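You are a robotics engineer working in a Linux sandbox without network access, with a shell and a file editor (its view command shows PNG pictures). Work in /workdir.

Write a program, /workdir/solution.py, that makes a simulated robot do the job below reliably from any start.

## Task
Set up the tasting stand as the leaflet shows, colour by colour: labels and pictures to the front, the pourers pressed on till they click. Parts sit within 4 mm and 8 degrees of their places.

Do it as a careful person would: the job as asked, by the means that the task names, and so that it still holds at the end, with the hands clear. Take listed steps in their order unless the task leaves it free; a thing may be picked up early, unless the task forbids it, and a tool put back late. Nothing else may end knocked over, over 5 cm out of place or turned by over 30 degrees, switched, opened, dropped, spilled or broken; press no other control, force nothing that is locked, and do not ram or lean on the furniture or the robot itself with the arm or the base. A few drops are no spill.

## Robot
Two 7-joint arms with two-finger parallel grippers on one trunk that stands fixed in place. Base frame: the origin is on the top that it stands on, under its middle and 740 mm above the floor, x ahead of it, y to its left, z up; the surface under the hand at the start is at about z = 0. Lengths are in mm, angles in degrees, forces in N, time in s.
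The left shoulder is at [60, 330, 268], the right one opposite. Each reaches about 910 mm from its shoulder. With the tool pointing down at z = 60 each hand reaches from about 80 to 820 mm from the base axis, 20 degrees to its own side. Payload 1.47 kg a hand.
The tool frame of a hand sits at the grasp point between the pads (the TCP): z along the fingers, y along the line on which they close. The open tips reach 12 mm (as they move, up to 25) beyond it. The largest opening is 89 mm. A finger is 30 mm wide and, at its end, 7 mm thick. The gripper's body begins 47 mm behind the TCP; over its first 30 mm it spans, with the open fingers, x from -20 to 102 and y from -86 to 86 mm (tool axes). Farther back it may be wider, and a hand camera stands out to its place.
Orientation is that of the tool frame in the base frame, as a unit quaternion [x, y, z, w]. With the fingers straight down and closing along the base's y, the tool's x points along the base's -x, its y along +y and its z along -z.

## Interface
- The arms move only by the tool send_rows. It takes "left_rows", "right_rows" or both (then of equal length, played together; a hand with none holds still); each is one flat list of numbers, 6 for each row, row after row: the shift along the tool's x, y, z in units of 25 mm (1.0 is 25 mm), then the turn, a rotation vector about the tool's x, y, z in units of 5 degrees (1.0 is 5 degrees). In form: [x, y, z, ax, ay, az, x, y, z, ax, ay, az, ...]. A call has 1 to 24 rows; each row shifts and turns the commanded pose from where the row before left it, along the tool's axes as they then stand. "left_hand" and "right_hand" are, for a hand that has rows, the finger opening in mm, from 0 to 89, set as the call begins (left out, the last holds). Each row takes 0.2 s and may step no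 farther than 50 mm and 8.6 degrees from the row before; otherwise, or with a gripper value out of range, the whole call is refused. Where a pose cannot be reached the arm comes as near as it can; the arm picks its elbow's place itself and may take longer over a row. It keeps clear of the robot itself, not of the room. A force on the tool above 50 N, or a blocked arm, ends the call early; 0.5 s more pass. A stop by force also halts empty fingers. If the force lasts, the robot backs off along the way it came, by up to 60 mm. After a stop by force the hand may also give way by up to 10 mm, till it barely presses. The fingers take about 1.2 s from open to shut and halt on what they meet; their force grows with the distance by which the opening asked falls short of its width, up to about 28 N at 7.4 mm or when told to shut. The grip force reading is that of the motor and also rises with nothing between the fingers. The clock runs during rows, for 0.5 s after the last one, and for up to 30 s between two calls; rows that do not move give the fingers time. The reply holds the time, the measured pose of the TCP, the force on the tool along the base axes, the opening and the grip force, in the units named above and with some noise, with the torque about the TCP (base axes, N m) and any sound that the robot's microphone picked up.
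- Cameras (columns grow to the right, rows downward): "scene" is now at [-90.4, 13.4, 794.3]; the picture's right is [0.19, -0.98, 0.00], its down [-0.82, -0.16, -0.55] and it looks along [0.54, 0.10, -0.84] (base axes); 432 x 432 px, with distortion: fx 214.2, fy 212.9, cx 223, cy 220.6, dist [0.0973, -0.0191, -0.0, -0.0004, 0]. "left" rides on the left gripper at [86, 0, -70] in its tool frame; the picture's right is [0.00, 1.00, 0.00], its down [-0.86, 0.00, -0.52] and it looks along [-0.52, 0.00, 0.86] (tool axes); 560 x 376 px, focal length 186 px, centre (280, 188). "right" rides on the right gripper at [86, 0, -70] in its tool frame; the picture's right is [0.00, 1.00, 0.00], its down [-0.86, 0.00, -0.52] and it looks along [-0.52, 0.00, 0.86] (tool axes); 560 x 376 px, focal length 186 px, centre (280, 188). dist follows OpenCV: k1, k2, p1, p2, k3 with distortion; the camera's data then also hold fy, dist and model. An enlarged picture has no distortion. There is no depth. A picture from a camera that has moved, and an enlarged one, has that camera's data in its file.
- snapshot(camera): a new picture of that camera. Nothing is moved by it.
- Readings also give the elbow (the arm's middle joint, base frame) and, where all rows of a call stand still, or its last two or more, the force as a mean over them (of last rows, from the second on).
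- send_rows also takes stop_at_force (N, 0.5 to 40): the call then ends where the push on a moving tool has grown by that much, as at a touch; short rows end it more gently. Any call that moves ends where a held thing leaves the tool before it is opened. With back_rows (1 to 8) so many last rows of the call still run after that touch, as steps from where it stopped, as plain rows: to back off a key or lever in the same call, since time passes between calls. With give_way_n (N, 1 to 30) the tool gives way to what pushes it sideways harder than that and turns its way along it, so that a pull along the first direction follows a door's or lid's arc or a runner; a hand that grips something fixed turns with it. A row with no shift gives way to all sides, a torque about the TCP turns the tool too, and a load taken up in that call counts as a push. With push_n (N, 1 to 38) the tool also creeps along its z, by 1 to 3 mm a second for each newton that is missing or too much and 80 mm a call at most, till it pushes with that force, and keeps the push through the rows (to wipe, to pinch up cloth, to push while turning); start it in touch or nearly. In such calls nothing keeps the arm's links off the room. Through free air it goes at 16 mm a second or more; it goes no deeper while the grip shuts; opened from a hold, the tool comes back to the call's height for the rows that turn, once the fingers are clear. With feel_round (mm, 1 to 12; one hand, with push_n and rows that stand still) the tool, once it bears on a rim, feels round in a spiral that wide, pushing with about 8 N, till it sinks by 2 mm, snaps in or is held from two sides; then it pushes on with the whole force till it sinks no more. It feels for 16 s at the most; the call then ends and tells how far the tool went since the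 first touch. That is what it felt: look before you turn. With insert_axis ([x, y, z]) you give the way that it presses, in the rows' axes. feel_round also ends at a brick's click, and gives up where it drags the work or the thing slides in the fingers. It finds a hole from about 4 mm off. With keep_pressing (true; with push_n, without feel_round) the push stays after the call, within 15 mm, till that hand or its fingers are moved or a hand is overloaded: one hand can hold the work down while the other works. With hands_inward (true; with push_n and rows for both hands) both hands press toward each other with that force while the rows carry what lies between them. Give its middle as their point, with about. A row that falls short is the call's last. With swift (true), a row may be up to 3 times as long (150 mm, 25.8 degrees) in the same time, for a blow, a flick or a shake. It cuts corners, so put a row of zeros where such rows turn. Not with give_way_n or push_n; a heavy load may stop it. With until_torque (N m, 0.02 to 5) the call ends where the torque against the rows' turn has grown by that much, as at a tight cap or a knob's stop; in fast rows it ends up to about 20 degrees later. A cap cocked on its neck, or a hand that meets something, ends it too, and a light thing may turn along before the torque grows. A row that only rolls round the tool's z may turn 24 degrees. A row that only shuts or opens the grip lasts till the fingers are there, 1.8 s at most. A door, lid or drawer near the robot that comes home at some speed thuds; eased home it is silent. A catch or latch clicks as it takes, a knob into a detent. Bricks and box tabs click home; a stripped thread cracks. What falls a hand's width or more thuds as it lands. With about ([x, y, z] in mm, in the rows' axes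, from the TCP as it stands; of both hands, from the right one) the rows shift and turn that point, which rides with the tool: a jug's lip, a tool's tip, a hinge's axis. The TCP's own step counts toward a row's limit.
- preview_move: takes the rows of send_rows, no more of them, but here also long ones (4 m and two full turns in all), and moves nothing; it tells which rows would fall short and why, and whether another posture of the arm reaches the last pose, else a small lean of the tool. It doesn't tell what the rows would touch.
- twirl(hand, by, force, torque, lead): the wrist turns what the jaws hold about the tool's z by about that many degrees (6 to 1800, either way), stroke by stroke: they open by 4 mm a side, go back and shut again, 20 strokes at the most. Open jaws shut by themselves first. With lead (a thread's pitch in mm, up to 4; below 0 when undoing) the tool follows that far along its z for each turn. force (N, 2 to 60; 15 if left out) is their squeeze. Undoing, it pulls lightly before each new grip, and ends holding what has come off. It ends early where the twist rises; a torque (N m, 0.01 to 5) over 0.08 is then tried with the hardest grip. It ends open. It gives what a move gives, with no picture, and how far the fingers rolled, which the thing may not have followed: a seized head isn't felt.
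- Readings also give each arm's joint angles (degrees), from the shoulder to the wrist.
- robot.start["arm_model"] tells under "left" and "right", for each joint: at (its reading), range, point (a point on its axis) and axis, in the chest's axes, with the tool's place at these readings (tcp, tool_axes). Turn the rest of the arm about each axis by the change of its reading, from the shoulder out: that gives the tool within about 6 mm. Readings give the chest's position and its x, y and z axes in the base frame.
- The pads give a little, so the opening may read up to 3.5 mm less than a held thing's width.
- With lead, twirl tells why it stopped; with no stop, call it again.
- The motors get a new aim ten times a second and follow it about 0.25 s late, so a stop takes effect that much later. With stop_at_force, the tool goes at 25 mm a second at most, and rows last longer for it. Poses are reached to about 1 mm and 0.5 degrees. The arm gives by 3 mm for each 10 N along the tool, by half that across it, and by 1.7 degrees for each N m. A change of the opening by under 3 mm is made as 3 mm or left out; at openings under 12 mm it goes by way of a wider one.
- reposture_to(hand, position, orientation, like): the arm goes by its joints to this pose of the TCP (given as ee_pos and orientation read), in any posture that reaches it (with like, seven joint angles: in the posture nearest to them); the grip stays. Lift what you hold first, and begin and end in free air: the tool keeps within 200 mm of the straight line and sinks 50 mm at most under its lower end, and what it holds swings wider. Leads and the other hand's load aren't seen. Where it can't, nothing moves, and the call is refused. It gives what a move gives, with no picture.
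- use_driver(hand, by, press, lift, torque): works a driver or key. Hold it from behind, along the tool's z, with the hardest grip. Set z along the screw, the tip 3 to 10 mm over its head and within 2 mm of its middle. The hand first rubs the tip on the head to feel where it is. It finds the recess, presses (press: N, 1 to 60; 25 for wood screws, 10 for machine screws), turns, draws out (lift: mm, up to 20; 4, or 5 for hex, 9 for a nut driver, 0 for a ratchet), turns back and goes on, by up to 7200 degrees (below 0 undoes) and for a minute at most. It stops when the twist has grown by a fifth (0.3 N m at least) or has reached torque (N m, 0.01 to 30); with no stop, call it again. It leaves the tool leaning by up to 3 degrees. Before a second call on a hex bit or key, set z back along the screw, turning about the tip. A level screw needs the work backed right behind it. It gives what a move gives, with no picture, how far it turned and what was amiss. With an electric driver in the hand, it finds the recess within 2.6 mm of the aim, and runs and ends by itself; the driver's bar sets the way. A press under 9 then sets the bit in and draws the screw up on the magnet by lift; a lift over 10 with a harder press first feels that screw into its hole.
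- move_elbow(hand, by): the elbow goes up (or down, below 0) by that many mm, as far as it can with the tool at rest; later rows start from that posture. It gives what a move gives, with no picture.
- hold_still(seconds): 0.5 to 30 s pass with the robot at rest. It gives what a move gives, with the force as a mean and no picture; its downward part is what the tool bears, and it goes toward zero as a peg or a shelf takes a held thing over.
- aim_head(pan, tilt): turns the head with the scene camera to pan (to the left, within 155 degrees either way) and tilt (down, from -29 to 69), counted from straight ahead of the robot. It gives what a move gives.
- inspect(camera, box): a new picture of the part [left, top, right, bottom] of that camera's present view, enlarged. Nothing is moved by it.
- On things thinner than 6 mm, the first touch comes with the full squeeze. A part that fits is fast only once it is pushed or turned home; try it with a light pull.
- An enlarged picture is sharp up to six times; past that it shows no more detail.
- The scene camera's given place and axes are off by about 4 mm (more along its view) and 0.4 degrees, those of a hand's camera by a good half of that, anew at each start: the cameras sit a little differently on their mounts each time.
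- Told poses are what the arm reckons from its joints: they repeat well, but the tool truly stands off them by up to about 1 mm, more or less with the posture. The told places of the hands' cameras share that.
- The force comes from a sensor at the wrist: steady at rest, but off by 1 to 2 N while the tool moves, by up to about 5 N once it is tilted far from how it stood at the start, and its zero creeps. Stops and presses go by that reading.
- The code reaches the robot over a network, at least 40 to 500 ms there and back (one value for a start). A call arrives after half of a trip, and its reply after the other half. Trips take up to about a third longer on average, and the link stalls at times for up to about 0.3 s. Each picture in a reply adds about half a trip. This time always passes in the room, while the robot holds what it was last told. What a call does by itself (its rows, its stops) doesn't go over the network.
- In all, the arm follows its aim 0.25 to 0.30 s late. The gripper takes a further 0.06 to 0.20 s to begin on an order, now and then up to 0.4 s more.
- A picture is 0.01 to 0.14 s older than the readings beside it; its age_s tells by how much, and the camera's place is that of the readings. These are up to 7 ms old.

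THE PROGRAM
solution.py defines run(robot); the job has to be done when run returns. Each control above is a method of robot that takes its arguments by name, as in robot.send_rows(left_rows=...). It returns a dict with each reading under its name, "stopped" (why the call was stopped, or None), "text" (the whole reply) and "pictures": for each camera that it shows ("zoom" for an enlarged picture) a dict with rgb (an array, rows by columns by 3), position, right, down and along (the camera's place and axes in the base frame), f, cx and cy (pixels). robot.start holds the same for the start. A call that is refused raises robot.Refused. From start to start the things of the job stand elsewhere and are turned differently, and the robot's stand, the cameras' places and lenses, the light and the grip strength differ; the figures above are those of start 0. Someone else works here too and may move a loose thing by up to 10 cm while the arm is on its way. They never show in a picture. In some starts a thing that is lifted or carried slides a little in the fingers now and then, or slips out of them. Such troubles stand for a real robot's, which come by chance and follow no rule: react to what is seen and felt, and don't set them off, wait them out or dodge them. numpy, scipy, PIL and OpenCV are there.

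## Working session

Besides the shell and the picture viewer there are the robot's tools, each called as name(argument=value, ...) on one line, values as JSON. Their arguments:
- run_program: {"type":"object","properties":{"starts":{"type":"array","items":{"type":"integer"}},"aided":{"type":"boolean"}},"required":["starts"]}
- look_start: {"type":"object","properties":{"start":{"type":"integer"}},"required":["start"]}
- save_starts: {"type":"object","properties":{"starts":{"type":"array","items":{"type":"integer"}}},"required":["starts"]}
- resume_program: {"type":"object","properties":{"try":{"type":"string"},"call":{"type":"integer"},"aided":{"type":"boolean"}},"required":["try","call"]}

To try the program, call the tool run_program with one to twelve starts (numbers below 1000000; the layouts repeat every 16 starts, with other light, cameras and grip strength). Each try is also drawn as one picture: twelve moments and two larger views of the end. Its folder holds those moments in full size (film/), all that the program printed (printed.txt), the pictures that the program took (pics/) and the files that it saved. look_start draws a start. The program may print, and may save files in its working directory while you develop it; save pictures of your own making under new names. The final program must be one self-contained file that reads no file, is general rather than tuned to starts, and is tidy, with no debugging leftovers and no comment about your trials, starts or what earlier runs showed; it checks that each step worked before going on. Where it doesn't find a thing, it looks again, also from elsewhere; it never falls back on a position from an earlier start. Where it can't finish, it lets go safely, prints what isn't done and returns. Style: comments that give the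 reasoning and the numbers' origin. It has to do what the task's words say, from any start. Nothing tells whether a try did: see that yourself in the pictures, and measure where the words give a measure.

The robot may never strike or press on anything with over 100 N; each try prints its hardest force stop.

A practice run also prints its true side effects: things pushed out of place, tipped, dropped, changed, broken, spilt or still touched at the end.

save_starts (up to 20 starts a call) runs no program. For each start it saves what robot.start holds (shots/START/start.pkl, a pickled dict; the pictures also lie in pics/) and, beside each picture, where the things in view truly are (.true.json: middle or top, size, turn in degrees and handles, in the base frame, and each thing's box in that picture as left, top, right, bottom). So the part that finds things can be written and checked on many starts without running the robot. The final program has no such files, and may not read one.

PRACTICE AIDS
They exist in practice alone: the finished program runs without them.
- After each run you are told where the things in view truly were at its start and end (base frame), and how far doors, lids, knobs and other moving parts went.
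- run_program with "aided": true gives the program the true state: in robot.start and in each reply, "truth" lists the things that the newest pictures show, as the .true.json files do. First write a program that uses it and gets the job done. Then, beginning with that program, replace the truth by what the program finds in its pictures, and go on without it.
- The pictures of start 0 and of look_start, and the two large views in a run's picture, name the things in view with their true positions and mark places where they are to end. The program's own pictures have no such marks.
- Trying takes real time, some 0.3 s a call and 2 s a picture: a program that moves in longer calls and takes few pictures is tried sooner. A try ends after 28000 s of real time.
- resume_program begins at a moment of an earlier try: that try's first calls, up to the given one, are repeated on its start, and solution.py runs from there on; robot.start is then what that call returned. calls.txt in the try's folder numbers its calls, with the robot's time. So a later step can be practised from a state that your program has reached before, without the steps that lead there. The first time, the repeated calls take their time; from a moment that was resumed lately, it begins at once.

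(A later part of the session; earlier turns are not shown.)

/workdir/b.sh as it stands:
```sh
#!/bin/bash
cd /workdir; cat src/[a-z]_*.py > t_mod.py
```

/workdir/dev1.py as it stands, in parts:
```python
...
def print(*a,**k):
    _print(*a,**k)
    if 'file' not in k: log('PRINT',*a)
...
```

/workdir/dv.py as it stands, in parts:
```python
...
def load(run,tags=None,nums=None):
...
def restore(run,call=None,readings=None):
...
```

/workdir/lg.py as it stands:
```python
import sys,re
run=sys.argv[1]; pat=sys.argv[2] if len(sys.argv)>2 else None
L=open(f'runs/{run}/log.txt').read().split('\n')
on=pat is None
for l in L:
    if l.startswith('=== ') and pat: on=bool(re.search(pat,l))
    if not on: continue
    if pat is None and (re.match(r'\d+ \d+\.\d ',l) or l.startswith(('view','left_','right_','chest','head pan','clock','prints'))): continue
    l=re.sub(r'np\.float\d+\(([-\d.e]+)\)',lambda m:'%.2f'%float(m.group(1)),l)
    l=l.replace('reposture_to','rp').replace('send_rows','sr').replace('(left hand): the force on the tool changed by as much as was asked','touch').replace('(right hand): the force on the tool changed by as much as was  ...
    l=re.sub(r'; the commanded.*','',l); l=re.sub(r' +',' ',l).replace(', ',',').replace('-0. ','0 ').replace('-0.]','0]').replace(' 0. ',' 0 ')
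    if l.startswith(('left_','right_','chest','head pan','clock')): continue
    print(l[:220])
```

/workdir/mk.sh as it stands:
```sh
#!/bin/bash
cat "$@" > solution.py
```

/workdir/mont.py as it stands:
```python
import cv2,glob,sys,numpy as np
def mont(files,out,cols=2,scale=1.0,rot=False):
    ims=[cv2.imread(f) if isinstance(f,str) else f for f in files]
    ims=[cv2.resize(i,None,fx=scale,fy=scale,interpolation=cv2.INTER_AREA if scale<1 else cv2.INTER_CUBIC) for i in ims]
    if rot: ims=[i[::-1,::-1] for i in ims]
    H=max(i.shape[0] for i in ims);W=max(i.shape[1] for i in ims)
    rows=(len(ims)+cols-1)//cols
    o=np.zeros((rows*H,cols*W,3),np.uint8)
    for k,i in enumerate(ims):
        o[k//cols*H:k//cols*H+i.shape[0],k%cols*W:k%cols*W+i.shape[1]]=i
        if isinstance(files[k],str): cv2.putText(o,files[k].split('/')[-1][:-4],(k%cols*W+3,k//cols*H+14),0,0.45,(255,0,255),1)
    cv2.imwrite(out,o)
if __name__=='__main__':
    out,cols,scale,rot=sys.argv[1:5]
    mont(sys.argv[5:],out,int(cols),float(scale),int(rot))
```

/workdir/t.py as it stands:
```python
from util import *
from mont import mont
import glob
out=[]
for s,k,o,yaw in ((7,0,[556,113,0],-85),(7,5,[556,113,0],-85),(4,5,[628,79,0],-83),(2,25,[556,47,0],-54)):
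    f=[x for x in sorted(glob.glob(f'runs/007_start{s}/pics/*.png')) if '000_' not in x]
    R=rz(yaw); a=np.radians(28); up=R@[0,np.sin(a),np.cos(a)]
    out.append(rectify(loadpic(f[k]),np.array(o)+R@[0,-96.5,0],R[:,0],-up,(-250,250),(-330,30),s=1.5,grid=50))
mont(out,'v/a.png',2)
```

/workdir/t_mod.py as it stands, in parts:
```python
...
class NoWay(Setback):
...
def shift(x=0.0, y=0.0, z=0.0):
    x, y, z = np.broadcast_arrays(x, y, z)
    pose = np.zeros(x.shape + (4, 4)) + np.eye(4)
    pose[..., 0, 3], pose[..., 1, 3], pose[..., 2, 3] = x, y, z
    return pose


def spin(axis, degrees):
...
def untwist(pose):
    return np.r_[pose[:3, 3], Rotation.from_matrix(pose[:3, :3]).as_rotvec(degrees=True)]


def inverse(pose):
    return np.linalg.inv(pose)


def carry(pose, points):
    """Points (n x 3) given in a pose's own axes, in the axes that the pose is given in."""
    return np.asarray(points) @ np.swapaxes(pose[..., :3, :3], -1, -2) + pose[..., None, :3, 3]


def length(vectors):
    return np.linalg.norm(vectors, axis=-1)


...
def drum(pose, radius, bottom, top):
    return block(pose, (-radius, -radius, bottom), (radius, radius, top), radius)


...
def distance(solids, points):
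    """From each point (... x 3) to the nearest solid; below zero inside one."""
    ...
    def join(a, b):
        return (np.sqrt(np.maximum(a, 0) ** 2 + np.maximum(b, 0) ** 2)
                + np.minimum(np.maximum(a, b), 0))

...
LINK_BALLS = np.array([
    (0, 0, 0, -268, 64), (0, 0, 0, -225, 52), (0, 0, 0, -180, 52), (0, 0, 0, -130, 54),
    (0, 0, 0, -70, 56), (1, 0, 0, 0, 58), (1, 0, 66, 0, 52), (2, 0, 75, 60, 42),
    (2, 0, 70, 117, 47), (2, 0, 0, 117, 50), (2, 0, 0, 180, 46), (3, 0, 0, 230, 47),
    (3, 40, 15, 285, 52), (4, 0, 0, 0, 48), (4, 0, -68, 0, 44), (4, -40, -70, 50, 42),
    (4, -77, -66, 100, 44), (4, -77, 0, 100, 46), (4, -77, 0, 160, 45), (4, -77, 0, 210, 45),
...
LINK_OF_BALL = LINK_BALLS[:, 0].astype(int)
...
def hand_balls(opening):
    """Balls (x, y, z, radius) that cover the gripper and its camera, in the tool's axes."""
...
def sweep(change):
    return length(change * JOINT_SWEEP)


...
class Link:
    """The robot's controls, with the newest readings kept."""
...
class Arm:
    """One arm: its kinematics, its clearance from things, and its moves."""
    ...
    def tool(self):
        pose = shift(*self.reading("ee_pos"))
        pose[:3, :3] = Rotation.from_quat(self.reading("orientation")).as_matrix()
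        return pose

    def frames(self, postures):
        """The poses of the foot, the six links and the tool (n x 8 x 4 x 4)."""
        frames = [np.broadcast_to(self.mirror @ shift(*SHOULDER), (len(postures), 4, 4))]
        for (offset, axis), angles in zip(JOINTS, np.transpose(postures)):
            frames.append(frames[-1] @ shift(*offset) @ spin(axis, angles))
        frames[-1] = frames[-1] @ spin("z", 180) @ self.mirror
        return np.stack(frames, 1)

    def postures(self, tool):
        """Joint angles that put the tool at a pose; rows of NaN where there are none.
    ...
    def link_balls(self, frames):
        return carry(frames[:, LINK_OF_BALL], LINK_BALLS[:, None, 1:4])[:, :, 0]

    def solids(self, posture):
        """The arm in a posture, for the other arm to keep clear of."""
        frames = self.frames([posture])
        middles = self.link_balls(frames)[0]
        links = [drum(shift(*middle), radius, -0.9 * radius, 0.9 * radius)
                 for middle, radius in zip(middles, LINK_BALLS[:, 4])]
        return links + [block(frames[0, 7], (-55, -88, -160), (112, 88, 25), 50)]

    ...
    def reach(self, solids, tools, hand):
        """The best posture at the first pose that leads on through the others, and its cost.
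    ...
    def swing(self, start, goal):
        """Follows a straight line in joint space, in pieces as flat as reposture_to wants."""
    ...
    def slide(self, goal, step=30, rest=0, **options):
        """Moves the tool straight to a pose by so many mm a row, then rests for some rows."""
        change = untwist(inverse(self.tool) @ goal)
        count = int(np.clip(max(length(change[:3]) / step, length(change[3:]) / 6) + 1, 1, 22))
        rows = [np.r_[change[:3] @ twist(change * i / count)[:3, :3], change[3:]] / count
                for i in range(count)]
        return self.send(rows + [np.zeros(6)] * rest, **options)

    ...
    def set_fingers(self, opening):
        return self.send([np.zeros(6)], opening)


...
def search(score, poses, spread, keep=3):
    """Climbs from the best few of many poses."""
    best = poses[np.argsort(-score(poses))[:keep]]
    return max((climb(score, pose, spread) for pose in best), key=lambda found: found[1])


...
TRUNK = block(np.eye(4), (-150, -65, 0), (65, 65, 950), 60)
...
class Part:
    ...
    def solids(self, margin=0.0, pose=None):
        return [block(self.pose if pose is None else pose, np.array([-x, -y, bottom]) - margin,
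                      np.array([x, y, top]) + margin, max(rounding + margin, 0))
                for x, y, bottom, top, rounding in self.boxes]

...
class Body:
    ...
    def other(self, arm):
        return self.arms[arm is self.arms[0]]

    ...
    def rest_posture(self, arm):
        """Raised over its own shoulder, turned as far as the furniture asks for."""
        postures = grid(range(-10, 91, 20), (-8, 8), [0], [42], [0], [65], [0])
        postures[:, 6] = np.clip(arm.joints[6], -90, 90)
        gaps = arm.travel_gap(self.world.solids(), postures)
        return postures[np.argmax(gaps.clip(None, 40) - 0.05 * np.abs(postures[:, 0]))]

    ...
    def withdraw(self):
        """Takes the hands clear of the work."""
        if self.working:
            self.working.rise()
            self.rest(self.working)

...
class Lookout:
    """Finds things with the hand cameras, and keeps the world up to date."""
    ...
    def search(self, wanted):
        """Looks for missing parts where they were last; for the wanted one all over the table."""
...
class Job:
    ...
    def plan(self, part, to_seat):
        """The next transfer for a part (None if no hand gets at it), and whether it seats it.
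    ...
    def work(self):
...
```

View /workdir/runs/017_start4/m.png

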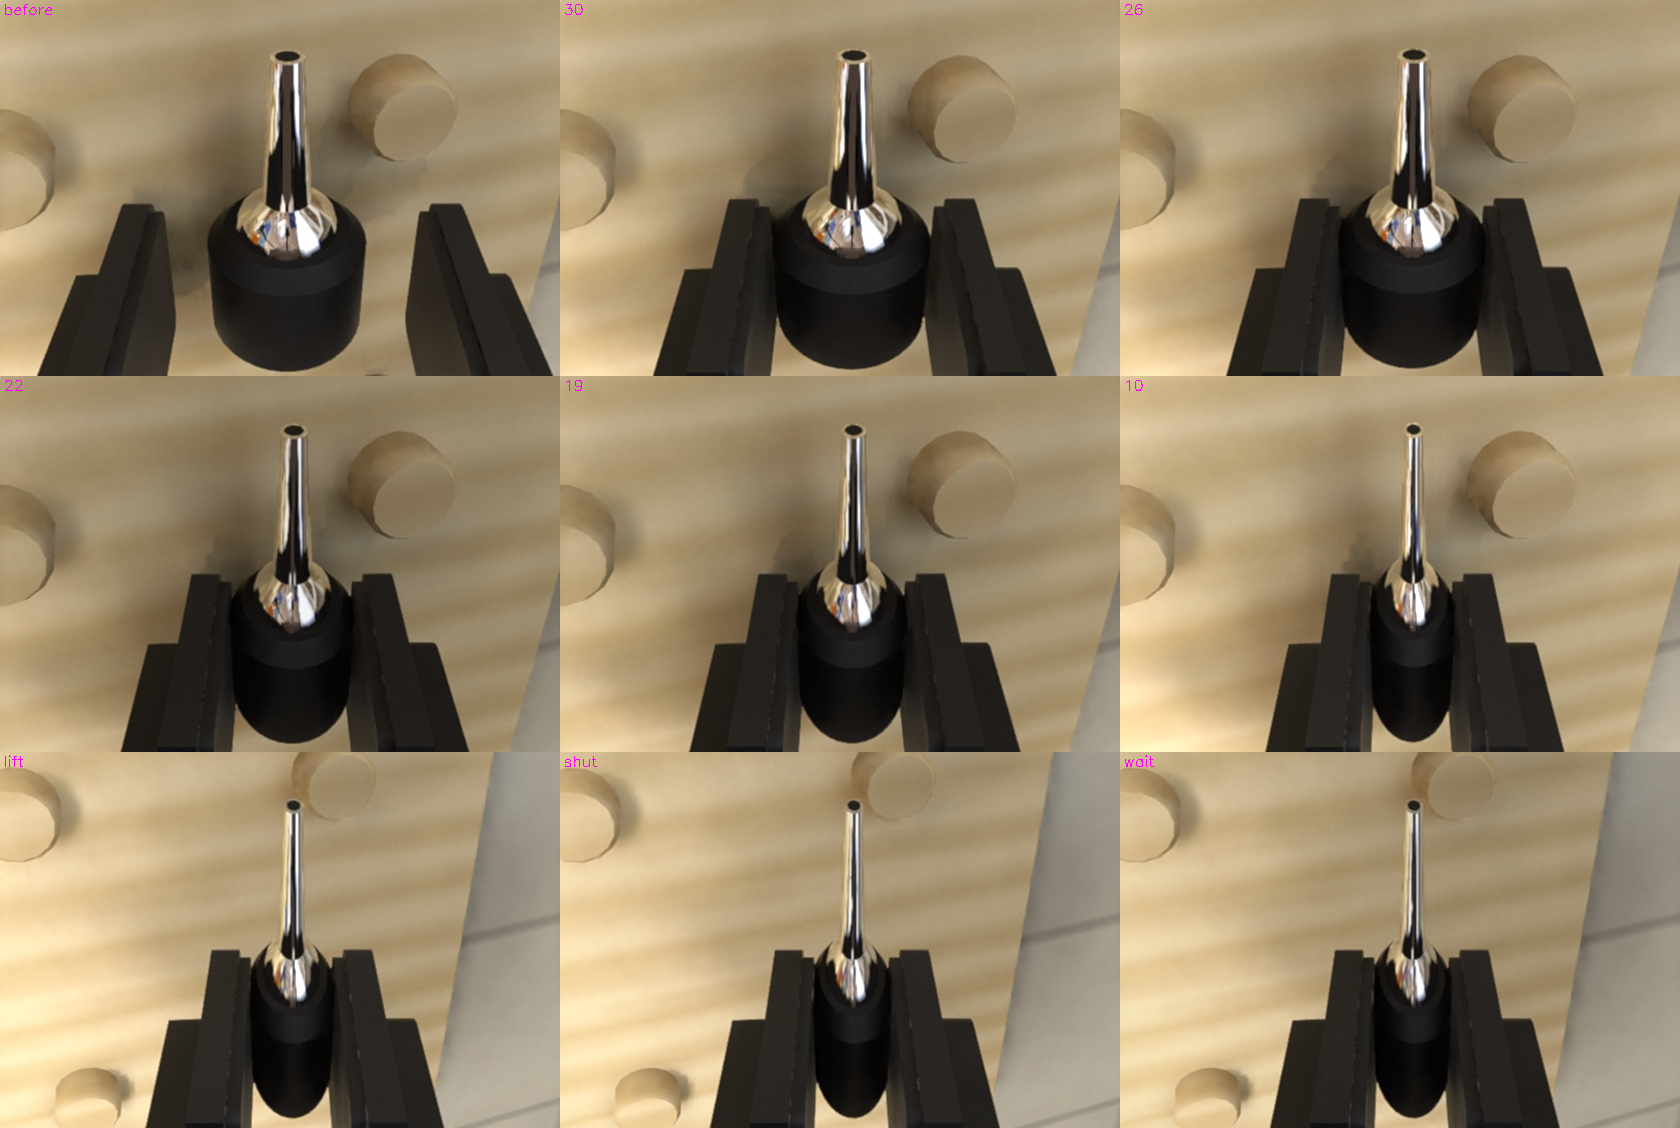

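```bash
cd /workdir && cat > rs.py <<'E'
# usage: rs.py RUN CALL ATTEMPTS [extra.py]  -> solution.py that goes on from a saved state
import sys,base64,os
run,call,n=sys.argv[1],int(sys.argv[2]),int(sys.argv[3])
os.system('./b.sh')
st=base64.b64encode(open(f'runs/{run}/views/state{call:04d}.pk','rb').read()).decode()
src=''.join(open(f).read() for f in('t_mod.py','dev0.py','dev1.py'))+f'''
import base64
def restored(robot):
    st=pickle.loads(base64.b64decode("{st}")); job=Job(robot); NC[0]={call}
    job.world.__dict__.update(st['world'])
    job.world.parts=[globals()[k](d['colour']) for k,d in st['parts']]
    for p,(k,d) in zip(job.world.parts,st['parts']): p.__dict__.update(d)
    for c,(seat,cast) in zip(job.body.cameras.values(),st['cams']): c.seat,c.cast=seat,cast
    job.left,job.right=job.body.arms
    job.body.working={{'left':job.left,'right':job.right}}.get(st['working'])
    return job
class Enough(Exception): pass
_run=run
def run(robot):
    job=restored(robot); left=[{n}]
    Lookout.find_surroundings=Lookout.survey=lambda self:None
    _attempt=Job.attempt
    def attempt(self,part):
        if not left[0]: raise Enough
        left[0]-=1; _attempt(self,part)
    Job.attempt=attempt
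    try: job.work(); job.body.withdraw()
    except Enough: pass
    print('undone',[str(p) for p in job.world.parts if not p.column])
'''+''.join(open(f).read() for f in sys.argv[4:])
open('solution.py','w').write(src)
E
sed -n 538,544p runs/016_start7/calls.txt; cat > e4.py <<'E'
def run(robot):
    link=Link(robot); arm=Arm(link,'left')
    def short(t): return [l for l in t.split('\n') if not l.startswith(('left_', 'right_', 'chest', 'head ', 'clock'))]
    goal=shift(z=-50)@arm.tool
    print(arm.joints,arm.tool.round(2))
    d=untwist(inverse(arm.tool)@goal)/(25,25,25,5,5,5)
    r=robot.preview_move(left_rows=(list(d/5))*5); print(r.keys(),short(r['text']))
    r=arm.slide(goal,step=10); print(r['left_ee_pos'],r['stopped'],short(r['text']))
E
./mk.sh t_mod.py e4.py; grep -h REFUSED runs/016*/log.txt | sort | uniq -c
```

```text
538 1039.6 s reposture_to
539 1041.9 s reposture_to
540 1042.2 s snapshot
541 1042.6 s inspect
542 1043.8 s send_rows
543 1044.8 s send_rows
544 1046.4 s send_rows
     43 REFUSED reposture_to was refused: it found no way there; nothing moved
```

resume_program(try="016_start7", call=541)

```text
start 7: the program ran to its end; ended at 1028 s after 2 calls; force stops 0; side effects: none; picture: runs/018_start7/film.png
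truly, at the start (base frame, mm): tasting stand middle [245.0, 99.0, 19.0], turned 4.0 degrees; yellow sample bottle middle [364.0, 421.0, 72.0], turned 17.0 degrees; yellow liqueur cup middle [266.0, 350.0, 34.0], turned -83.0 degrees; yellow picture tile middle [202.0, -245.0, 30.0], turned -85.0 degrees; orange sample bottle middle [527.0, 468.0, 18.0], turned -87.0 degrees; orange picture tile middle [265.0, -150.0, 30.0], turned -85.0 degrees; green sample bottle middle [352.0, 481.0, 72.0], turned -105.0 degrees; green picture tile middle [195.0, -155.0, 30.0], turned -85.0 degrees; blue sample bottle middle [298.0, 426.0, 72.0], turned -16.0 degrees; blue picture tile middle [272.0, -239.0, 30.0], turned -85.0 degrees; black pourer middle [404.0, -138.0, 36.0], turned -85.0 degrees; black pourer middle [412.0, -228.0, 36.0], turned -85.0 degrees; black pourer middle [335.0, -144.0, 36.0], turned -85.0 degrees; black pourer middle [342.0, -234.0, 36.0], turned -85.0 degrees; leaflet middle [556.0, 113.0, 133.0], turned -85.0 degrees; pourer board middle [308.0, -191.0, 10.0], turned -85.0 degrees
truly, at the end (base frame, mm): tasting stand middle [245.0, 99.0, 19.0], turned 4.0 degrees; yellow sample bottle middle [137.0, 146.0, 77.0], turned 3.0 degrees; yellow liqueur cup middle [139.0, 85.0, 55.0], turned -153.0 degrees; yellow picture tile middle [202.0, -245.0, 30.0], turned -85.0 degrees; orange sample bottle middle [207.0, 151.0, 77.0], turned 3.0 degrees; orange liqueur cup middle [156.0, 397.0, 34.0], turned 15.0 degrees; orange picture tile middle [265.0, -150.0, 30.0], turned -85.0 degrees; green sample bottle middle [277.0, 155.0, 77.0], turned 4.0 degrees; green liqueur cup middle [280.0, 96.0, 55.0], turned 168.0 degrees; green picture tile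 middle [195.0, -155.0, 30.0], turned -85.0 degrees; blue sample bottle middle [346.0, 161.0, 77.0], turned 3.0 degrees; blue liqueur cup middle [93.0, 472.0, 18.0], turned -93.0 degrees; blue picture tile middle [272.0, -239.0, 30.0], turned -85.0 degrees; black pourer middle [346.0, 161.0, 155.0], turned 1.0 degrees; black pourer middle [137.0, 146.0, 153.0], turned -71.0 degrees; black pourer middle [277.0, 156.0, 155.0], turned -10.0 degrees
[-53.8  56.3 -81.8 157.3  54.9 118.6 152. ] [[ 3.800e-01 -2.000e-02  9.300e-01  7.310e+01]
 [-6.000e-02 -1.000e+00  0.000e+00  4.693e+02]
 [ 9.200e-01 -5.000e-02 -3.800e-01  8.410e+01]
 [ 0.000e+00  0.000e+00  0.000e+00  1.000e+00]]
dict_keys(['stopped', 'text', 'left hand would fall short', 'pictures']) ["left hand would fall short: row 1, 2, 3, 4, 5 (row 1: the arm would meet the robot's body; short by 9.0 mm and 0.0 degrees; no clear posture reaches the last pose from here; it does with the tool turned by [-4.0, -10.0, -10.0] degrees about the base axes)"]
[73.2, 469.4, 83.0] None ["left hand out of reach, approached as far as the arm can: row 1 (row 1: the arm would meet the robot's body; short by 9.0 mm and 0.0 degrees)", "left joints allow a turn about the tool's z of: [0.0, -50.0]"]
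```

```bash
cd /workdir && cat > /tmp/q.py <<'E'
from dv import *
np.set_printoptions(suppress=True,precision=0)
job=restore('016_start7',541); arm=job.left
def detail(q,o):
    fr=arm.frames([np.array(q,float)]); L=arm.link_balls(fr)[0]; H=hand_balls(o); Hw=carry(fr[0,7],H[:,:3])
    B=np.r_[L,Hw]; R=np.r_[LINK_BALLS[:,4],H[:,3]]; K=np.r_[LINK_OF_BALL,[7]*len(H)]
    D=length(L[:,None]-B)-LINK_BALLS[:,4:]-R; D[K-LINK_OF_BALL[:,None]<3]=999
    out={}
    for i,j in zip(*np.unravel_index(np.argsort(D,None)[:60],D.shape)): out.setdefault((int(K[i]),int(K[j])),(round(D[i,j]),int(i),B[j].round()))
    print(q,'tcp',fr[0,7,:3,3],'elbow',fr[0,4,:3,3],'wrist',fr[0,5,:3,3],'trunk %.0f'%(distance([TRUNK],B)-R).min(),list(out.items())[:3])
detail([-53.8,56.3,-81.8,157.3,54.9,118.6,152],57.5)
detail([-57,57,-77,156,57,117,153],57.5)
detail([-65,61,-65,152,63,114,150],57.5)
detail([-39,59,-114,155,35,137,156],48)
E
PYTHONPATH=. python /tmp/q.py; python lg.py 016_start7 "orange cup" | grep -v "^view\|^gone\|^stock\|^ off" | head -24; python lg.py 016_start4 "green cup" | grep -v "^view\|^gone\|^stock\|^ off" | head -16
```

```text
=== advance orange cup call 484 view 142 cpu 204
485 933.1 rp left [481.3,74.1,532.6] F [0.9,-0.5,0.2] w 48.8 0.0 [23,-16,6,96,4,68,7] dq 0 
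486 936.0 rp left [447.9,398.0,928.8] F [-0.2,-0.6,-0.2] w 48.8 0.0 [-8,-8,-1,42,-1,65,7] dq 2 
487 937.7 rp right [535.1,152.6,554.9] F [0.5,0.1,0.1] w 88.8 0.1 [35,25,10,46,8,72,0] dq 1 
488 939.5 rp right [186.3,350.6,150.1] F [0.5,-0.4,-0.2] w 88.8 0.2 [60,58,20,50,17,78,-1] dq 1 
489 941.4 rp right [188.5,349.2,107.6] F [0.4,-0.4,-0.4] w 88.8 0.0 [59,60,20,54,17,73,-3] dq 0 
491 943.1 rp right [188.5,350.0,152.4] F [0.6,-0.9,-0.4] w 88.8 0.0 [59,58,21,50,17,78,-1] dq 1 
492 944.9 rp right [540.8,145.6,558.8] F [0.6,-0.2,0.2] w 88.8 0.1 [35,25,9,45,9,72,-2] dq 1 
493 946.5 rp right [447.8,-262.0,930.0] F [0.3,-0.1,-1.0] w 88.8 0.1 [17,-8,-5,41,-3,65,-3] dq 7 
494 949.0 rp left [400.8,412.4,876.1] F [-0.1,-0.6,-0.4] w 48.8 0.1 [-21,-19,5,54,0,74,27] dq 1 
495 951.2 rp left [304.6,564.6,548.7] F [0.8,-0.2,0.4] w 48.8 0.1 [-46,-34,-3,102,8,88,79] dq 1 
496 953.2 rp left [162.8,452.9,276.3] F [0.5,-0.5,0.8] w 48.8 0.0 [-74,-49,-9,150,18,102,130] dq 1 
497 954.7 rp left [163.1,453.7,107.6] F [0.2,-0.8,1.0] w 48.8 0.0 [-81,-35,-2,170,23,72,113] dq 1 
study orange cup 0.61 (0.61,0.61)
 studied err [ 0.3 -0.2 0.5] tilt 0/0 yaw -8/15
 plan right cost 3.2 w 39 open 57 tilt 30 tcp [ 3. -2. 45.] goal [210. 90. 30.] lean 0
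499 961.5 sr right [448.0,-261.6,929.7] F [0.8,-0.1,-0.4] w 56.8 0.0 [17,-8,-4,42,-3,65,-2] {'right_hand': 57.5} 
500 964.2 rp left [355.0,520.9,305.3] F [0.8,-0.1,0.5] w 48.8 0.0 [-42,-36,-3,142,22,64,102] dq 0 
501 967.1 rp left [447.6,398.3,928.5] F [0.6,-0.4,-0.2] w 48.8 0.0 [-10,-8,0,42,0,65,90] dq 0 
502 968.8 rp right [520.0,-15.1,814.2] F [0.7,0.0,-0.4] w 56.8 0.0 [28,6,8,44,-2,60,-24] dq 9 
503 971.0 rp right [459.2,291.6,470.7] F [0.8,-0.2,-0.2] w 56.8 0.1 [44,30,16,55,6,56,-50] dq 2 
REFUSED rp was refused: it found no way there; nothing moved
504 972.7 rp right [327.6,377.7,283.9] F [0.8,-0.3,-0.3] w 56.8 0.0 [54,42,18,61,10,54,-63] dq 1 
REFUSED rp was refused: it found no way there; nothing moved
=== advance green cup call 752 view 183 cpu 164
753 1052.0 rp left [571.7,112.9,528.8] F [-1.5,-0.9,0.3] w 48.3 0.0 [32,-4,-7,85,-5,66,-22] dq 11 
754 1054.4 rp left [449.1,397.5,928.8] F [-1.5,-0.7,-0.1] w 48.3 0.1 [-9,-8,0,42,-1,65,-23] dq 1 
755 1057.1 rp right [608.4,38.2,591.5] F [3.3,-1.7,-1.1] w 88.9 0.0 [17,16,22,58,-3,62,-90] dq 1 
756 1059.7 rp right [221.4,343.7,261.1] F [0.7,0.8,0.2] w 88.9 0.0 [41,41,44,72,-6,60,-145] dq 0 
757 1061.9 rp right [219.2,343.8,91.3] F [0.6,1.0,0.1] w 88.9 0.0 [40,53,43,84,-13,40,-146] dq 1 
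759 1064.9 rp right [220.8,352.9,153.1] F [-0.1,0.5,0.2] w 88.9 0.1 [60,57,31,49,-18,77,-43] dq 1 
760 1065.8 rp right [199.3,324.7,100.8] F [-0.7,1.3,1.2] w 88.9 0.0 [63,61,29,49,-19,82,-41] dq 1 
study green cup 0.8 (0.80,0.93)
 studied err [-1.4 -0.1 -1. ] tilt 85/85 yaw -174/-105
 plan right cost 2.7 w 39 open 57 tilt 105 tcp [-11. 0 36.] goal [169. 200. 18.] lean 85
762 1069.5 sr right [199.2,324.6,99.5] F [-0.7,0.6,0.7] w 56.6 0.0 [63,61,29,49,-19,82,-41] {'right_hand': 57.5} 
REFUSED rp was refused: it found no way there; nothing moved
BACK OUT
763 1071.7 sr right [198.7,324.7,149.6] F [-0.5,1.0,0.7] w 56.6 0.0 [65,60,29,41,-18,90,-42] {} 
PRINT rp was refused: it found no way there; nothing movedTraceback (most recent call last):
  File "/tmp/q.py", line 1, in <module>
    from dv import *
  File "/workdir/dv.py", line 1, in <module>
    import pickle,time,json,glob,numpy as np,cv2
ModuleNotFoundError: No module named 'cv2'
```

```bash
cd /workdir && ls runs/018_start7/film; python -c "
import cv2; im=cv2.imread('runs/018_start7/film.png'); print(im.shape); h=im.shape[0]; cv2.imwrite('v/a.png',im[h*55//100:])"
```

```text
00_0s.png
01_38s.png
02_66s.png
03_140s.png
04_179s.png
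05_252s.png
06_319s.png
07_437s.png
08_548s.png
09_760s.png
10_893s.png
11_1028s.png
(1000, 1280, 3)
```

View /workdir/v/a.png

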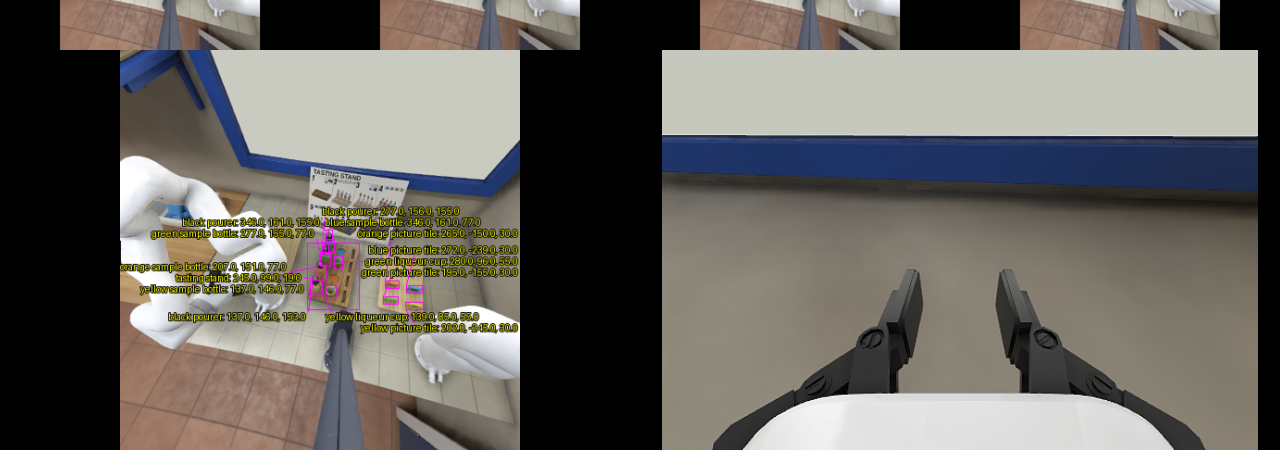

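```bash
cd /workdir && cp /tmp/q.py t.py && python t.py; cat > e4.py <<'E'
import pickle
def run(robot):
    link=Link(robot); L,R=Arm(link,'left'),Arm(link,'right'); out=[]; rng=np.random.default_rng(1)
    rest=np.array([-10,-8,0,42,0,65,0.])
    def probe(arm,name,axis,dirs,n):
        done=0
        while done<n:
            a=rng.uniform(*dirs); u=spin('z',a)[:3,0]; z=rng.uniform(20,220)
            T=shift(*(np.r_[axis,z]+u*260))@spin('z',rng.uniform(0,360))@spin('y',rng.choice([0,15,30,45,60]))@spin('x',180)@spin('z',rng.uniform(0,360))
            q,c=arm.reach([TRUNK]+(L if arm is R else R).solids((L if arm is R else R).joints),[T],hand_balls(arm.opening))
            if c>3 or abs(q[6])>140: continue
            done+=1
            d=untwist(inverse(arm.tool)@T); step=np.r_[-u@T[:3,:3]*9,0,0,0]
            rows=(np.array([d]+[step]*23)/(25,25,25,5,5,5)).ravel().tolist()
            r=robot.preview_move(**{arm.side+'_rows':rows})
            out.append(dict(name=name,side=arm.side,T=T,u=u,q=q,text=r['text'],o=arm.opening,other=(L if arm is R else R).joints))
    R.swing(R.joints,rest); L.swing(L.joints,np.array([0,-15,0,110,0,80,0.]))
    probe(L,'own',(60,330),(-90,100),45); probe(L,'trunk',(0,0),(-10,70),20)
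    L.set_fingers(40); probe(L,'own40',(60,330),(-90,100),20)
    L.swing(L.joints,rest); R.swing(R.joints,np.array([45,25,0,60,0,80,0.]))
    probe(R,'other',(60,330),(-70,20),45); R.set_fingers(40); probe(R,'other40',(60,330),(-70,20),25)
    pickle.dump(out,open('probe.pkl','wb')); print(out[0]['text'])
E
./mk.sh t_mod.py e4.py
```

```text
[-53.8, 56.3, -81.8, 157.3, 54.9, 118.6, 152] tcp [ 73. 469.  84.] elbow [164. 561. 424.] wrist [-129.  501.  241.] trunk 194 [((0, 7), (23, 2, array([ 20., 404., 102.])))]
[-57, 57, -77, 156, 57, 117, 153] tcp [ 71. 471.  69.] elbow [154. 569. 418.] wrist [-132.  505.  225.] trunk 197 [((0, 7), (24, 2, array([ 19., 406.,  89.])))]
[-65, 61, -65, 152, 63, 114, 150] tcp [ 69. 473.  26.] elbow [130. 592. 391.] wrist [-137.  512.  177.] trunk 206 [((0, 7), (27, 0, array([ 16., 409.,  45.])))]
[-39, 59, -114, 155, 35, 137, 156] tcp [ 76. 465. 212.] elbow [216. 518. 437.] wrist [-127.  493.  369.] trunk 178 [((0, 7), (20, 4, array([ 26., 403., 228.]))), ((1, 7), (22, 5, array([ 26., 403., 228.]))), ((4, 7), (47, 19, array([ 34., 461., 325.])))]
```

run_program(starts=[4])

```text
start 4: the program ran to its end; ended at 31 s after 163 calls; force stops 0; side effects: none; picture: runs/019_start4/film.png
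truly, at the start (base frame, mm): tasting stand middle [318.0, 23.0, 19.0], turned -10.0 degrees; yellow sample bottle middle [351.0, 329.0, 72.0], turned -131.0 degrees; yellow liqueur cup middle [443.0, 405.0, 34.0], turned -56.0 degrees; yellow picture tile middle [252.0, -276.0, 30.0], turned -86.0 degrees; orange sample bottle middle [317.0, 391.0, 72.0], turned 143.0 degrees; orange liqueur cup middle [249.0, 269.0, 34.0], turned 93.0 degrees; orange picture tile middle [316.0, -181.0, 30.0], turned -86.0 degrees; green sample bottle middle [456.0, 195.0, 18.0], turned 107.0 degrees; green picture tile middle [246.0, -186.0, 30.0], turned -86.0 degrees; blue sample bottle middle [589.0, 346.0, 18.0], turned 1.0 degrees; blue picture tile middle [322.0, -271.0, 30.0], turned -86.0 degrees; black pourer middle [436.0, -181.0, 23.0], turned 93.0 degrees; black pourer middle [462.0, -261.0, 36.0], turned -86.0 degrees; black pourer middle [385.0, -176.0, 36.0], turned -86.0 degrees; black pourer middle [392.0, -266.0, 36.0], turned -86.0 degrees; leaflet middle [628.0, 79.0, 133.0], turned -83.0 degrees
truly, at the end (base frame, mm): tasting stand middle [318.0, 23.0, 19.0], turned -10.0 degrees; yellow sample bottle middle [351.0, 329.0, 72.0], turned -131.0 degrees; yellow liqueur cup middle [443.0, 405.0, 34.0], turned -56.0 degrees; yellow picture tile middle [252.0, -276.0, 30.0], turned -86.0 degrees; orange sample bottle middle [317.0, 391.0, 72.0], turned 143.0 degrees; orange liqueur cup middle [249.0, 269.0, 34.0], turned 93.0 degrees; orange picture tile middle [316.0, -181.0, 30.0], turned -86.0 degrees; green sample bottle middle [456.0, 195.0, 18.0], turned 107.0 degrees; green liqueur cup middle [165.0, 348.0, 18.0], turned -105.0 degrees; green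 picture tile middle [246.0, -186.0, 30.0], turned -86.0 degrees; blue sample bottle middle [589.0, 346.0, 18.0], turned 1.0 degrees; blue liqueur cup middle [236.0, 492.0, 18.0], turned -174.0 degrees; blue picture tile middle [322.0, -271.0, 30.0], turned -86.0 degrees; black pourer middle [436.0, -181.0, 23.0], turned 93.0 degrees; black pourer middle [462.0, -261.0, 36.0], turned -86.0 degrees; black pourer middle [385.0, -176.0, 36.0], turned -86.0 degrees
left hand would fall short: row 19, 20, 21, 22, 23, 24 (row 19: the arm would meet the robot's body; short by 9.0 mm and 0.0 degrees; no clear posture reaches the last pose from here)
```

```bash
cd /workdir && cat > t.py <<'E'
from dv import *
import re,collections
np.set_printoptions(suppress=True,precision=0,linewidth=200)
P=pickle.load(open('runs/019_start4/probe.pkl','rb')); job=restore('016_start7',541)
res=collections.defaultdict(list)
for p in P:
    m=re.search(r'\(row (\d+): ([^;]*); short by ([\d.]+)',p['text'])
    if not m: res[p['name'],'none'].append(0); continue
    n,why,s=int(m[1]),m[2],float(m[3])
    if n==1: res[p['name'],'row1 '+why].append(0); continue
    T=shift(*(-p['u']*(9*(n-1)-s)))@p['T']; arm=job.left if p['side']=='left' else job.right
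    H=hand_balls(p['o']); Hw=carry(T,H[:,:3])
    if p['name']=='trunk': g=distance([TRUNK],Hw)-H[:,3]
    else: g=length(Hw[:,:2]-(60,330))-H[:,3]
    i=g.argmin(); Q=arm.postures(T); lk=np.nan
    if not np.isnan(Q).all():
        q=Q[np.nanargmin(sweep(Q-p['q']))]; Lb=arm.link_balls(arm.frames([q]))[0]; k=LINK_OF_BALL>=4
        lk=((distance([TRUNK],Lb) if p['name']=='trunk' else distance([drum(shift(60,330),.1,0,300)],Lb))-LINK_BALLS[:,4])[k].min()
    res[p['name'],why].append((round(g[i]),'z%d'%Hw[i,2],tuple(H[i,:3].round().astype(int).tolist()),'L%.0f'%lk))
for k,v in res.items(): print(k,len(v),'' if v[0]==0 else str(sorted(v)).replace("'",'').replace(', ',','))
E
python t.py
```

```text
('own', "the arm would meet the robot's body") 31 [(55,z319,(-42,0,-106),L100),(56,z240,(90,0,-81),L91),(62,z153,(0,76,-68),L127),(62,z245,(0,-76,-68),L111),(63,z104,(-12,-48,9),L123),(63,z214,(90,0,-81),L71),(63,z240,(-12,48,9),L197),(66,z146,(-12,-48,9),L143),(67,z187,(0,76,-68),L111),(69,z182,(0,-76,-68),L78),(70,z206,(0,-76,-68),L110),(70,z285,(-42,0,-106),L88),(71,z149,(8,-51,-5),L148),(71,z156,(0,76,-68),L142),(71,z199,(-12,-48,9),L177),(71,z275,(-42,0,-90),L102),(72,z212,(-42,0,-90),L80),(72,z332,(0,14,-125),L91),(73,z286,(0,-14,-125),L83),(74,z109,(12,-48,9),L201),(74,z162,(-8,-51,-5),L81),(75,z82,(-12,48,9),L166),(76,z299,(0,14,-125),L91),(76,z64,(-12,48,9),L130),(79,z203,(-42,0,-90),L95),(80,z53,(-12,-48,9),L124),(85,z59,(-12,-48,9),L172),(88,z132,(-42,0,-90),L114),(103,z108,(0,-76,-68),L142),(107,z141,(-42,0,-90),L133),(140,z208,(90,0,-81),L131)]
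('own', 'joint 4, 7 at its end (1 is at the shoulder)') 1 [(97,z153,(90,0,-81),L140)]
('own', 'joint 2, 4 at its end (1 is at the shoulder)') 10 [(67,z205,(90,0,-81),L91),(88,z143,(0,76,-68),L113),(92,z147,(-42,0,-90),L112),(93,z270,(0,14,-125),L88),(97,z239,(-42,0,-106),L92),(99,z128,(0,-76,-68),L122),(104,z154,(-42,0,-90),L119),(105,z156,(-42,0,-90),L112),(125,z280,(0,14,-125),L101),(146,z233,(-42,0,-106),L116)]
('own', 'joint 2, 4, 7 at its end (1 is at the shoulder)') 1 [(83,z291,(0,-14,-125),L71)]
('own', "row1 the arm would meet the robot's body") 1 
('own', 'joint 2, 7 at its end (1 is at the shoulder)') 1 [(79,z216,(0,-76,-68),L102)]
('trunk', "row1 the arm would meet the robot's body") 3 
('trunk', "the arm would meet the robot's body") 13 [(-71,z211,(0,76,-68),L-32),(-70,z234,(90,0,-81),L5),(-65,z160,(-42,0,-106),L-90),(-56,z137,(-42,0,-90),L-40),(-56,z176,(0,76,-68),L-75),(-54,z247,(0,76,-68),L-42),(-53,z142,(0,76,-68),L-18),(-50,z112,(90,0,-81),L15),(-48,z156,(0,76,-68),L-20),(-37,z126,(0,76,-68),L21),(-37,z140,(0,-69,-56),L-26),(-34,z76,(-12,-48,9),L49),(-29,z70,(0,-76,-68),L-16)]
('trunk', 'none') 4 
('own40', "the arm would meet the robot's body") 17 [(53,z310,(-42,0,-90),L109),(58,z243,(0,-59,-49),L100),(65,z317,(0,14,-125),L83),(66,z73,(-12,-23,20),L132),(68,z251,(0,-59,-49),L121),(69,z124,(-12,23,20),L154),(69,z196,(-12,-23,20),L154),(71,z196,(0,-59,-49),L98),(71,z225,(0,-59,-49),L107),(71,z236,(0,59,-49),L100),(72,z192,(0,59,-49),L121),(72,z226,(0,-14,-125),L79),(72,z259,(-42,0,-106),L82),(74,z164,(-12,-23,20),L172),(74,z82,(90,0,-81),L117),(76,z168,(0,-59,-49),L96),(78,z129,(-42,0,-90),L110)]
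('own40', 'row1 joint 4 at its end (1 is at the shoulder)') 1 
('own40', 'joint 4 at its end (1 is at the shoulder)') 1 [(89,z123,(90,0,-81),L119)]
('own40', 'joint 2, 4 at its end (1 is at the shoulder)') 1 [(74,z227,(0,-14,-125),L82)]
('other', "the arm would meet the robot's body") 20 [(62,z126,(-12,48,9),L156),(62,z164,(90,0,-81),L144),(63,z122,(90,0,-81),L130),(65,z174,(90,0,-81),L129),(67,z146,(-12,48,9),L148),(67,z98,(-12,-48,9),L204),(70,z120,(-42,0,-90),L123),(71,z113,(90,0,-81),L131),(71,z157,(-12,-48,9),L195),(76,z152,(0,-76,-68),L113),(76,z85,(-12,48,9),L221),(77,z93,(-42,0,-90),L103),(79,z140,(-42,0,-90),L135),(79,z37,(-12,-48,9),L129),(80,z76,(-12,-48,9),L163),(81,z64,(12,48,9),L210),(81,z85,(-12,-48,9),L175),(83,z41,(-12,48,9),L124),(90,z153,(0,76,-68),L116),(112,z236,(0,76,-68),L129)]
('other', 'the arm would meet the other arm') 25 [(55,z151,(90,0,-81),L77),(60,z170,(90,0,-81),L81),(65,z227,(-12,-48,9),L199),(65,z287,(0,-76,-68),L140),(66,z163,(0,76,-68),L127),(67,z199,(90,0,-81),L128),(69,z162,(0,76,-68),L131),(69,z218,(-12,48,9),L169),(72,z145,(-12,-48,9),L159),(78,z261,(90,0,-81),L156),(79,z242,(0,-76,-68),L146),(80,z88,(0,-76,-68),L90),(84,z211,(90,0,-81),L102),(88,z164,(0,-14,-125),L57),(102,z288,(-42,0,-90),L135),(103,z160,(0,-76,-68),L113),(107,z270,(90,0,-81),L175),(108,z270,(0,-76,-68),L166),(111,z136,(-12,-48,9),L200),(112,z314,(-42,0,-90),L177),(115,z238,(0,-14,-125),L86),(116,z214,(90,0,-81),L164),(130,z167,(0,-14,-125),L63),(132,z264,(0,-76,-68),L211),(132,z271,(0,14,-125),L106)]
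('other40', 'the arm would meet the other arm') 22 [(56,z141,(90,0,-81),L92),(60,z209,(90,0,-81),L96),(65,z182,(-12,23,20),L142),(66,z109,(-12,23,20),L166),(66,z204,(90,0,-81),L129),(69,z268,(90,0,-81),L139),(77,z136,(0,-59,-49),L102),(77,z248,(90,0,-81),L149),(82,z246,(0,-59,-49),L144),(88,z174,(-12,-23,20),L195),(91,z190,(12,23,20),L185),(92,z234,(0,-59,-49),L115),(95,z161,(90,0,-81),L101),(116,z131,(90,0,-81),L126),(118,z137,(90,0,-81),L135),(122,z325,(0,-14,-125),L144),(126,z129,(0,-14,-125),L62),(127,z257,(0,14,-125),L90),(131,z296,(90,0,-81),L197),(135,z308,(0,-14,-125),L142),(136,z271,(90,0,-81),L191),(138,z292,(90,0,-81),L165)]
('other40', "the arm would meet the robot's body") 3 [(64,z151,(90,0,-81),L150),(70,z162,(-12,23,20),L184),(76,z97,(-12,-23,20),L139)]
```

```bash
cd /workdir && cat > t.py <<'E'
from dv import *
import re,collections
np.set_printoptions(suppress=True,precision=0,linewidth=200)
P=pickle.load(open('runs/019_start4/probe.pkl','rb')); job=restore('016_start7',541)
res=collections.defaultdict(list)
for p in P:
    m=re.search(r'\(row (\d+): ([^;]*); short by ([\d.]+)',p['text'])
    if not m or 'meet' not in m[2] or m[1]=='1': continue
    n,why,s=int(m[1]),m[2],float(m[3])
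    T=shift(*(-p['u']*(9*(n-1)-s)))@p['T']; arm=job.left if p['side']=='left' else job.right
    H=hand_balls(p['o']); Hw=carry(T,H[:,:3]); Q=arm.postures(T)
    B,R,K=Hw,H[:,3],np.full(len(H),7); N=list(H[:,:3].round().astype(int).tolist())
    if np.isnan(Q).all():
        if 'own' in p['name']: continue
    else:
        q=Q[np.nanargmin(sweep(Q-p['q']))]; Lb=arm.link_balls(arm.frames([q]))[0]
        B,R,K,N=np.r_[Lb,Hw],np.r_[LINK_BALLS[:,4],R],np.r_[LINK_OF_BALL,K],['L%d'%i for i in range(len(Lb))]+N
    if 'own' in p['name']:
        D=length(Lb[:,None]-B)-LINK_BALLS[:,4:]-R; D[K-LINK_OF_BALL[:,None]<3]=999
    elif 'other' in p['name']:
        O=job.left.link_balls(job.left.frames([p['other']]))[0]; D=length(O[:,None]-B)-LINK_BALLS[:,4:]-R
    else:
        g=distance([drum(shift(-90,0),.1,0,900)],B)-R; res['trunk'].append((round(g.min()),B[g.argmin()].round().astype(int).tolist())); continue
    i,j=np.unravel_index(D.argmin(),D.shape)
    res[p['name'][:3]].append((round(D[i,j]),int(i),str(N[j])))
for k,v in res.items(): print(k,len(v),str(sorted(v)).replace("'",'').replace(', ',','))
E
python t.py
```

```text
own 48 [(-29,6,[0,65,-77]),(-21,6,[0,14,-125]),(-17,6,[90,0,-81]),(-16,6,[0,14,-125]),(-13,6,[0,-14,-125]),(-12,6,[0,-76,-68]),(-11,6,[-42,0,-90]),(-9,6,[0,-14,-125]),(-2,6,[12,48,9]),(2,5,[90,0,-81]),(4,5,[0,-59,-49]),(5,5,[-42,0,-90]),(7,5,[-42,0,-90]),(7,5,[0,-76,-68]),(10,3,[0,76,-68]),(12,3,[-12,-48,9]),(12,4,[0,76,-68]),(12,5,[0,-59,-49]),(13,2,[-12,-48,9]),(13,4,[-12,-23,20]),(13,5,[-42,0,-90]),(13,5,[-42,0,-90]),(14,4,[0,-76,-68]),(14,5,[-42,0,-106]),(14,5,[0,50,-80]),(15,2,[-12,-23,15]),(15,4,[-12,-48,9]),(16,3,[-12,23,20]),(16,4,[0,59,-49]),(17,3,[8,-51,-5]),(18,5,[0,22,-90]),(19,3,[0,76,-68]),(19,4,[0,-59,-49]),(20,4,[0,-14,-125]),(22,0,[-8,-26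,7]),(22,2,[90,0,-81]),(22,5,[-42,0,-90]),(23,2,[-12,48,9]),(24,3,[-12,-23,20]),(25,2,[12,-48,9]),(25,4,[0,-59,-49]),(26,3,[-42,0,-90]),(29,1,[-12,-48,9]),(34,3,[-42,0,-90]),(35,1,[-12,-48,9]),(52,3,[0,-76,-68]),(53,3,[-42,0,-90]),(84,4,[90,0,-81])]
trunk 13 [(56,[-18,67,407]),(64,[-6,17,235]),(64,[18,11,326]),(69,[-14,21,248]),(84,[4,0,212]),(98,[27,13,138]),(99,[12,38,152]),(99,[18,-16,142]),(100,[18,23,156]),(105,[37,2,113]),(110,[31,96,272]),(111,[27,30,126]),(117,[30,23,76])]
oth 70 [(2,3,[90,0,-81]),(2,3,[90,0,-81]),(3,6,[0,-55,-64]),(4,7,L23),(5,4,[90,0,-81]),(5,5,L25),(5,5,L25),(7,6,[90,0,-81]),(9,3,[-12,48,9]),(9,4,[90,0,-81]),(9,5,L25),(9,5,[0,-69,-56]),(9,6,L27),(9,6,[0,-76,-68]),(10,4,[90,0,-81]),(10,6,[-42,0,-90]),(10,6,[0,-59,-49]),(11,3,[90,0,-81]),(11,3,[90,0,-81]),(11,4,[-12,23,20]),(11,4,[90,0,-81]),(11,5,[90,0,-81]),(11,6,[0,76,-68]),(11,7,L25),(12,3,[90,0,-81]),(12,4,[90,0,-81]),(12,6,L26),(12,6,[14,38,-60]),(13,0,[-12,48,9]),(13,6,L25),(13,6,[90,0,-81]),(14,3,[-12,48,9]),(14,6,[0,14,-125]),(14,6,[90,0,-81]),(15,4,[-12,-48,9]),(15,6,[-42,0,-90]),(15,6,[0,-14,-125]),(15,8,L25),(16,2,[-12,-48,9]),(16,6,[-12,48,3]),(16,6,[0,-59,-49]),(16,6,[0,14,-125]),(16,6,[90,0,-81]),(17,6,[0,59,-49]),(18,3,[-12,-48,9]),(18,6,[-42,0,-90]),(18,6,[0,-76,-68]),(18,7,L25),(19,3,[-12,-48,9]),(19,6,[0,-76,-68]),(20,3,[90,0,-81]),(20,6,[0,-76,-68]),(20,8,L25),(21,6,[90,0,-81]),(23,0,[-12,-48,9]),(23,3,[0,-76,-68]),(23,6,[90,0,-81]),(24,0,[-12,48,9]),(24,2,[-12,48,9]),(24,8,L26),(25,2,[-12,-23,20]),(25,2,[-42,0,-90]),(25,6,[90,0,-81]),(26,8,L25),(28,0,[-12,48,9]),(28,2,[-8,-51,-5]),(29,2,[-12,-48,9]),(31,9,L25),(32,1,[12,48,9]),(34,8,L24)]
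```

```bash
cd /workdir && cat > t.py <<'E'
from dv import *
np.set_printoptions(suppress=True,precision=0,linewidth=200)
for run,call,name in(('016_start4',761,'green cup'),('016_start7',498,'orange cup')):
    job=restore(run,call); part=[p for p in job.world.parts if str(p)==name][0]
    pl,_=job.plan(part,True); arm=pl.arm; oth=job.body.other(arm); oq=job.body.rest_posture(oth)
    H=hand_balls(pl.opening); fr=arm.frames([pl.posture]); Lb=arm.link_balls(fr)[0]
    B,R,N=np.r_[Lb,carry(fr[0,7],H[:,:3])],np.r_[LINK_BALLS[:,4],H[:,3]],['L%d'%i for i in range(len(Lb))]+H[:,:3].round().tolist()
    O=oth.link_balls(oth.frames([oq]))[0]; D=length(O[:,None]-B)-LINK_BALLS[:,4:]-R
    print(arm.side,pl.posture,oq,[(round(D[i].min()),i,N[D[i].argmin()]) for i in range(9)])
E
python t.py; python lg.py 016_start8 | grep -B6 -A1 "no clear way" | cut -c1-150 | head -40
```

```text
right [  64.   65.   30.   45.   -8.   80. -106.] [-10.  -8.   0.  42.   0.  65. -23.] [(43, 0, [12.0, -32.0, 18.0]), (32, 1, [12.0, -32.0, 18.0]), (28, 2, [12.0, -32.0, 18.0]), (-9, 3, [90.0, 0.0, -81.0]), (-40, 4, [90.0, 0.0, -81.0]), (4, 5, [90.0, 0.0, -81.0]), (34, 6, [90.0, 0.0, -81.0]), (77, 7, 'L23'), (90, 8, 'L23')]
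right [ 63.  54.  20.  66.  15.  51. -76.] [-10.  -8.   0.  42.   0.  65.  90.] [(56, 0, [-12.0, -32.0, 18.0]), (42, 1, [4.0, -32.0, 18.0]), (26, 2, [8.0, -35.0, 4.0]), (19, 3, [0.0, -57.0, -45.0]), (25, 4, [0.0, -65.0, -56.0]), (41, 5, [90.0, 0.0, -81.0]), (63, 6, 'L23'), (73, 7, 'L23'), (91, 8, 'L23')]
the right arm has no clear way
survey stand 0.82
--
inhand 0.48 0.55 [-2. -0.1 0.2 0 0.2 0 ]
 held err [-0.6 0.7 -0.7] tilt 89/90 yaw 12/-112
 off [-0.3 0.4 -0.6]
 off [-0.7 0.3 4.4]
short 0.4
 off [-0.3 -0.4 0.2]
PRINT the left arm has no clear way
=== advance orange bottle call 169 view 46 cpu 96
--
inhand 0.49 0.53 [-1.6 0 0 0 0.4 0 ]
 held err [ 0.1 1. -0.9] tilt 89/89 yaw 14/-99
 off [-0.2 0 -0.1]
 off [-0.1 -0.2 4.5]
short 0.5
 off [-0.2 0.6 0.1]
PRINT the left arm has no clear way
=== advance orange bottle call 190 view 51 cpu 103
--
inhand 0.53 0.53 [-1.4 0 0.3 0 0.2 0 ]
 held err [ 0.6 0.8 -0.9] tilt 89/90 yaw 11/-110
 off [-0.2 -0.3 0 ]
 off [-0.1 0.3 4.6]
short 0.9
 off [-0.2 -0.6 0.1]
PRINT the left arm has no clear way
=== advance orange bottle call 210 view 56 cpu 110
--
inhand 0.47 0.54 [-1.4 0.1 -0.2 0 0.1 0 ]
 held err [-0.2 1.1 -1. ] tilt 89/89 yaw 17/-63
 off [-0.7 0.1 -0.2]
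 off [ 0.3 -0.3 5.1]
short 1.1
 off [-0.5 0.2 -0.4]
PRINT the left arm has no clear way
=== advance orange bottle call 231 view 61 cpu 117
--
 held err [-0.2 1.3 0.3] tilt 0/0 yaw 90/-88
```

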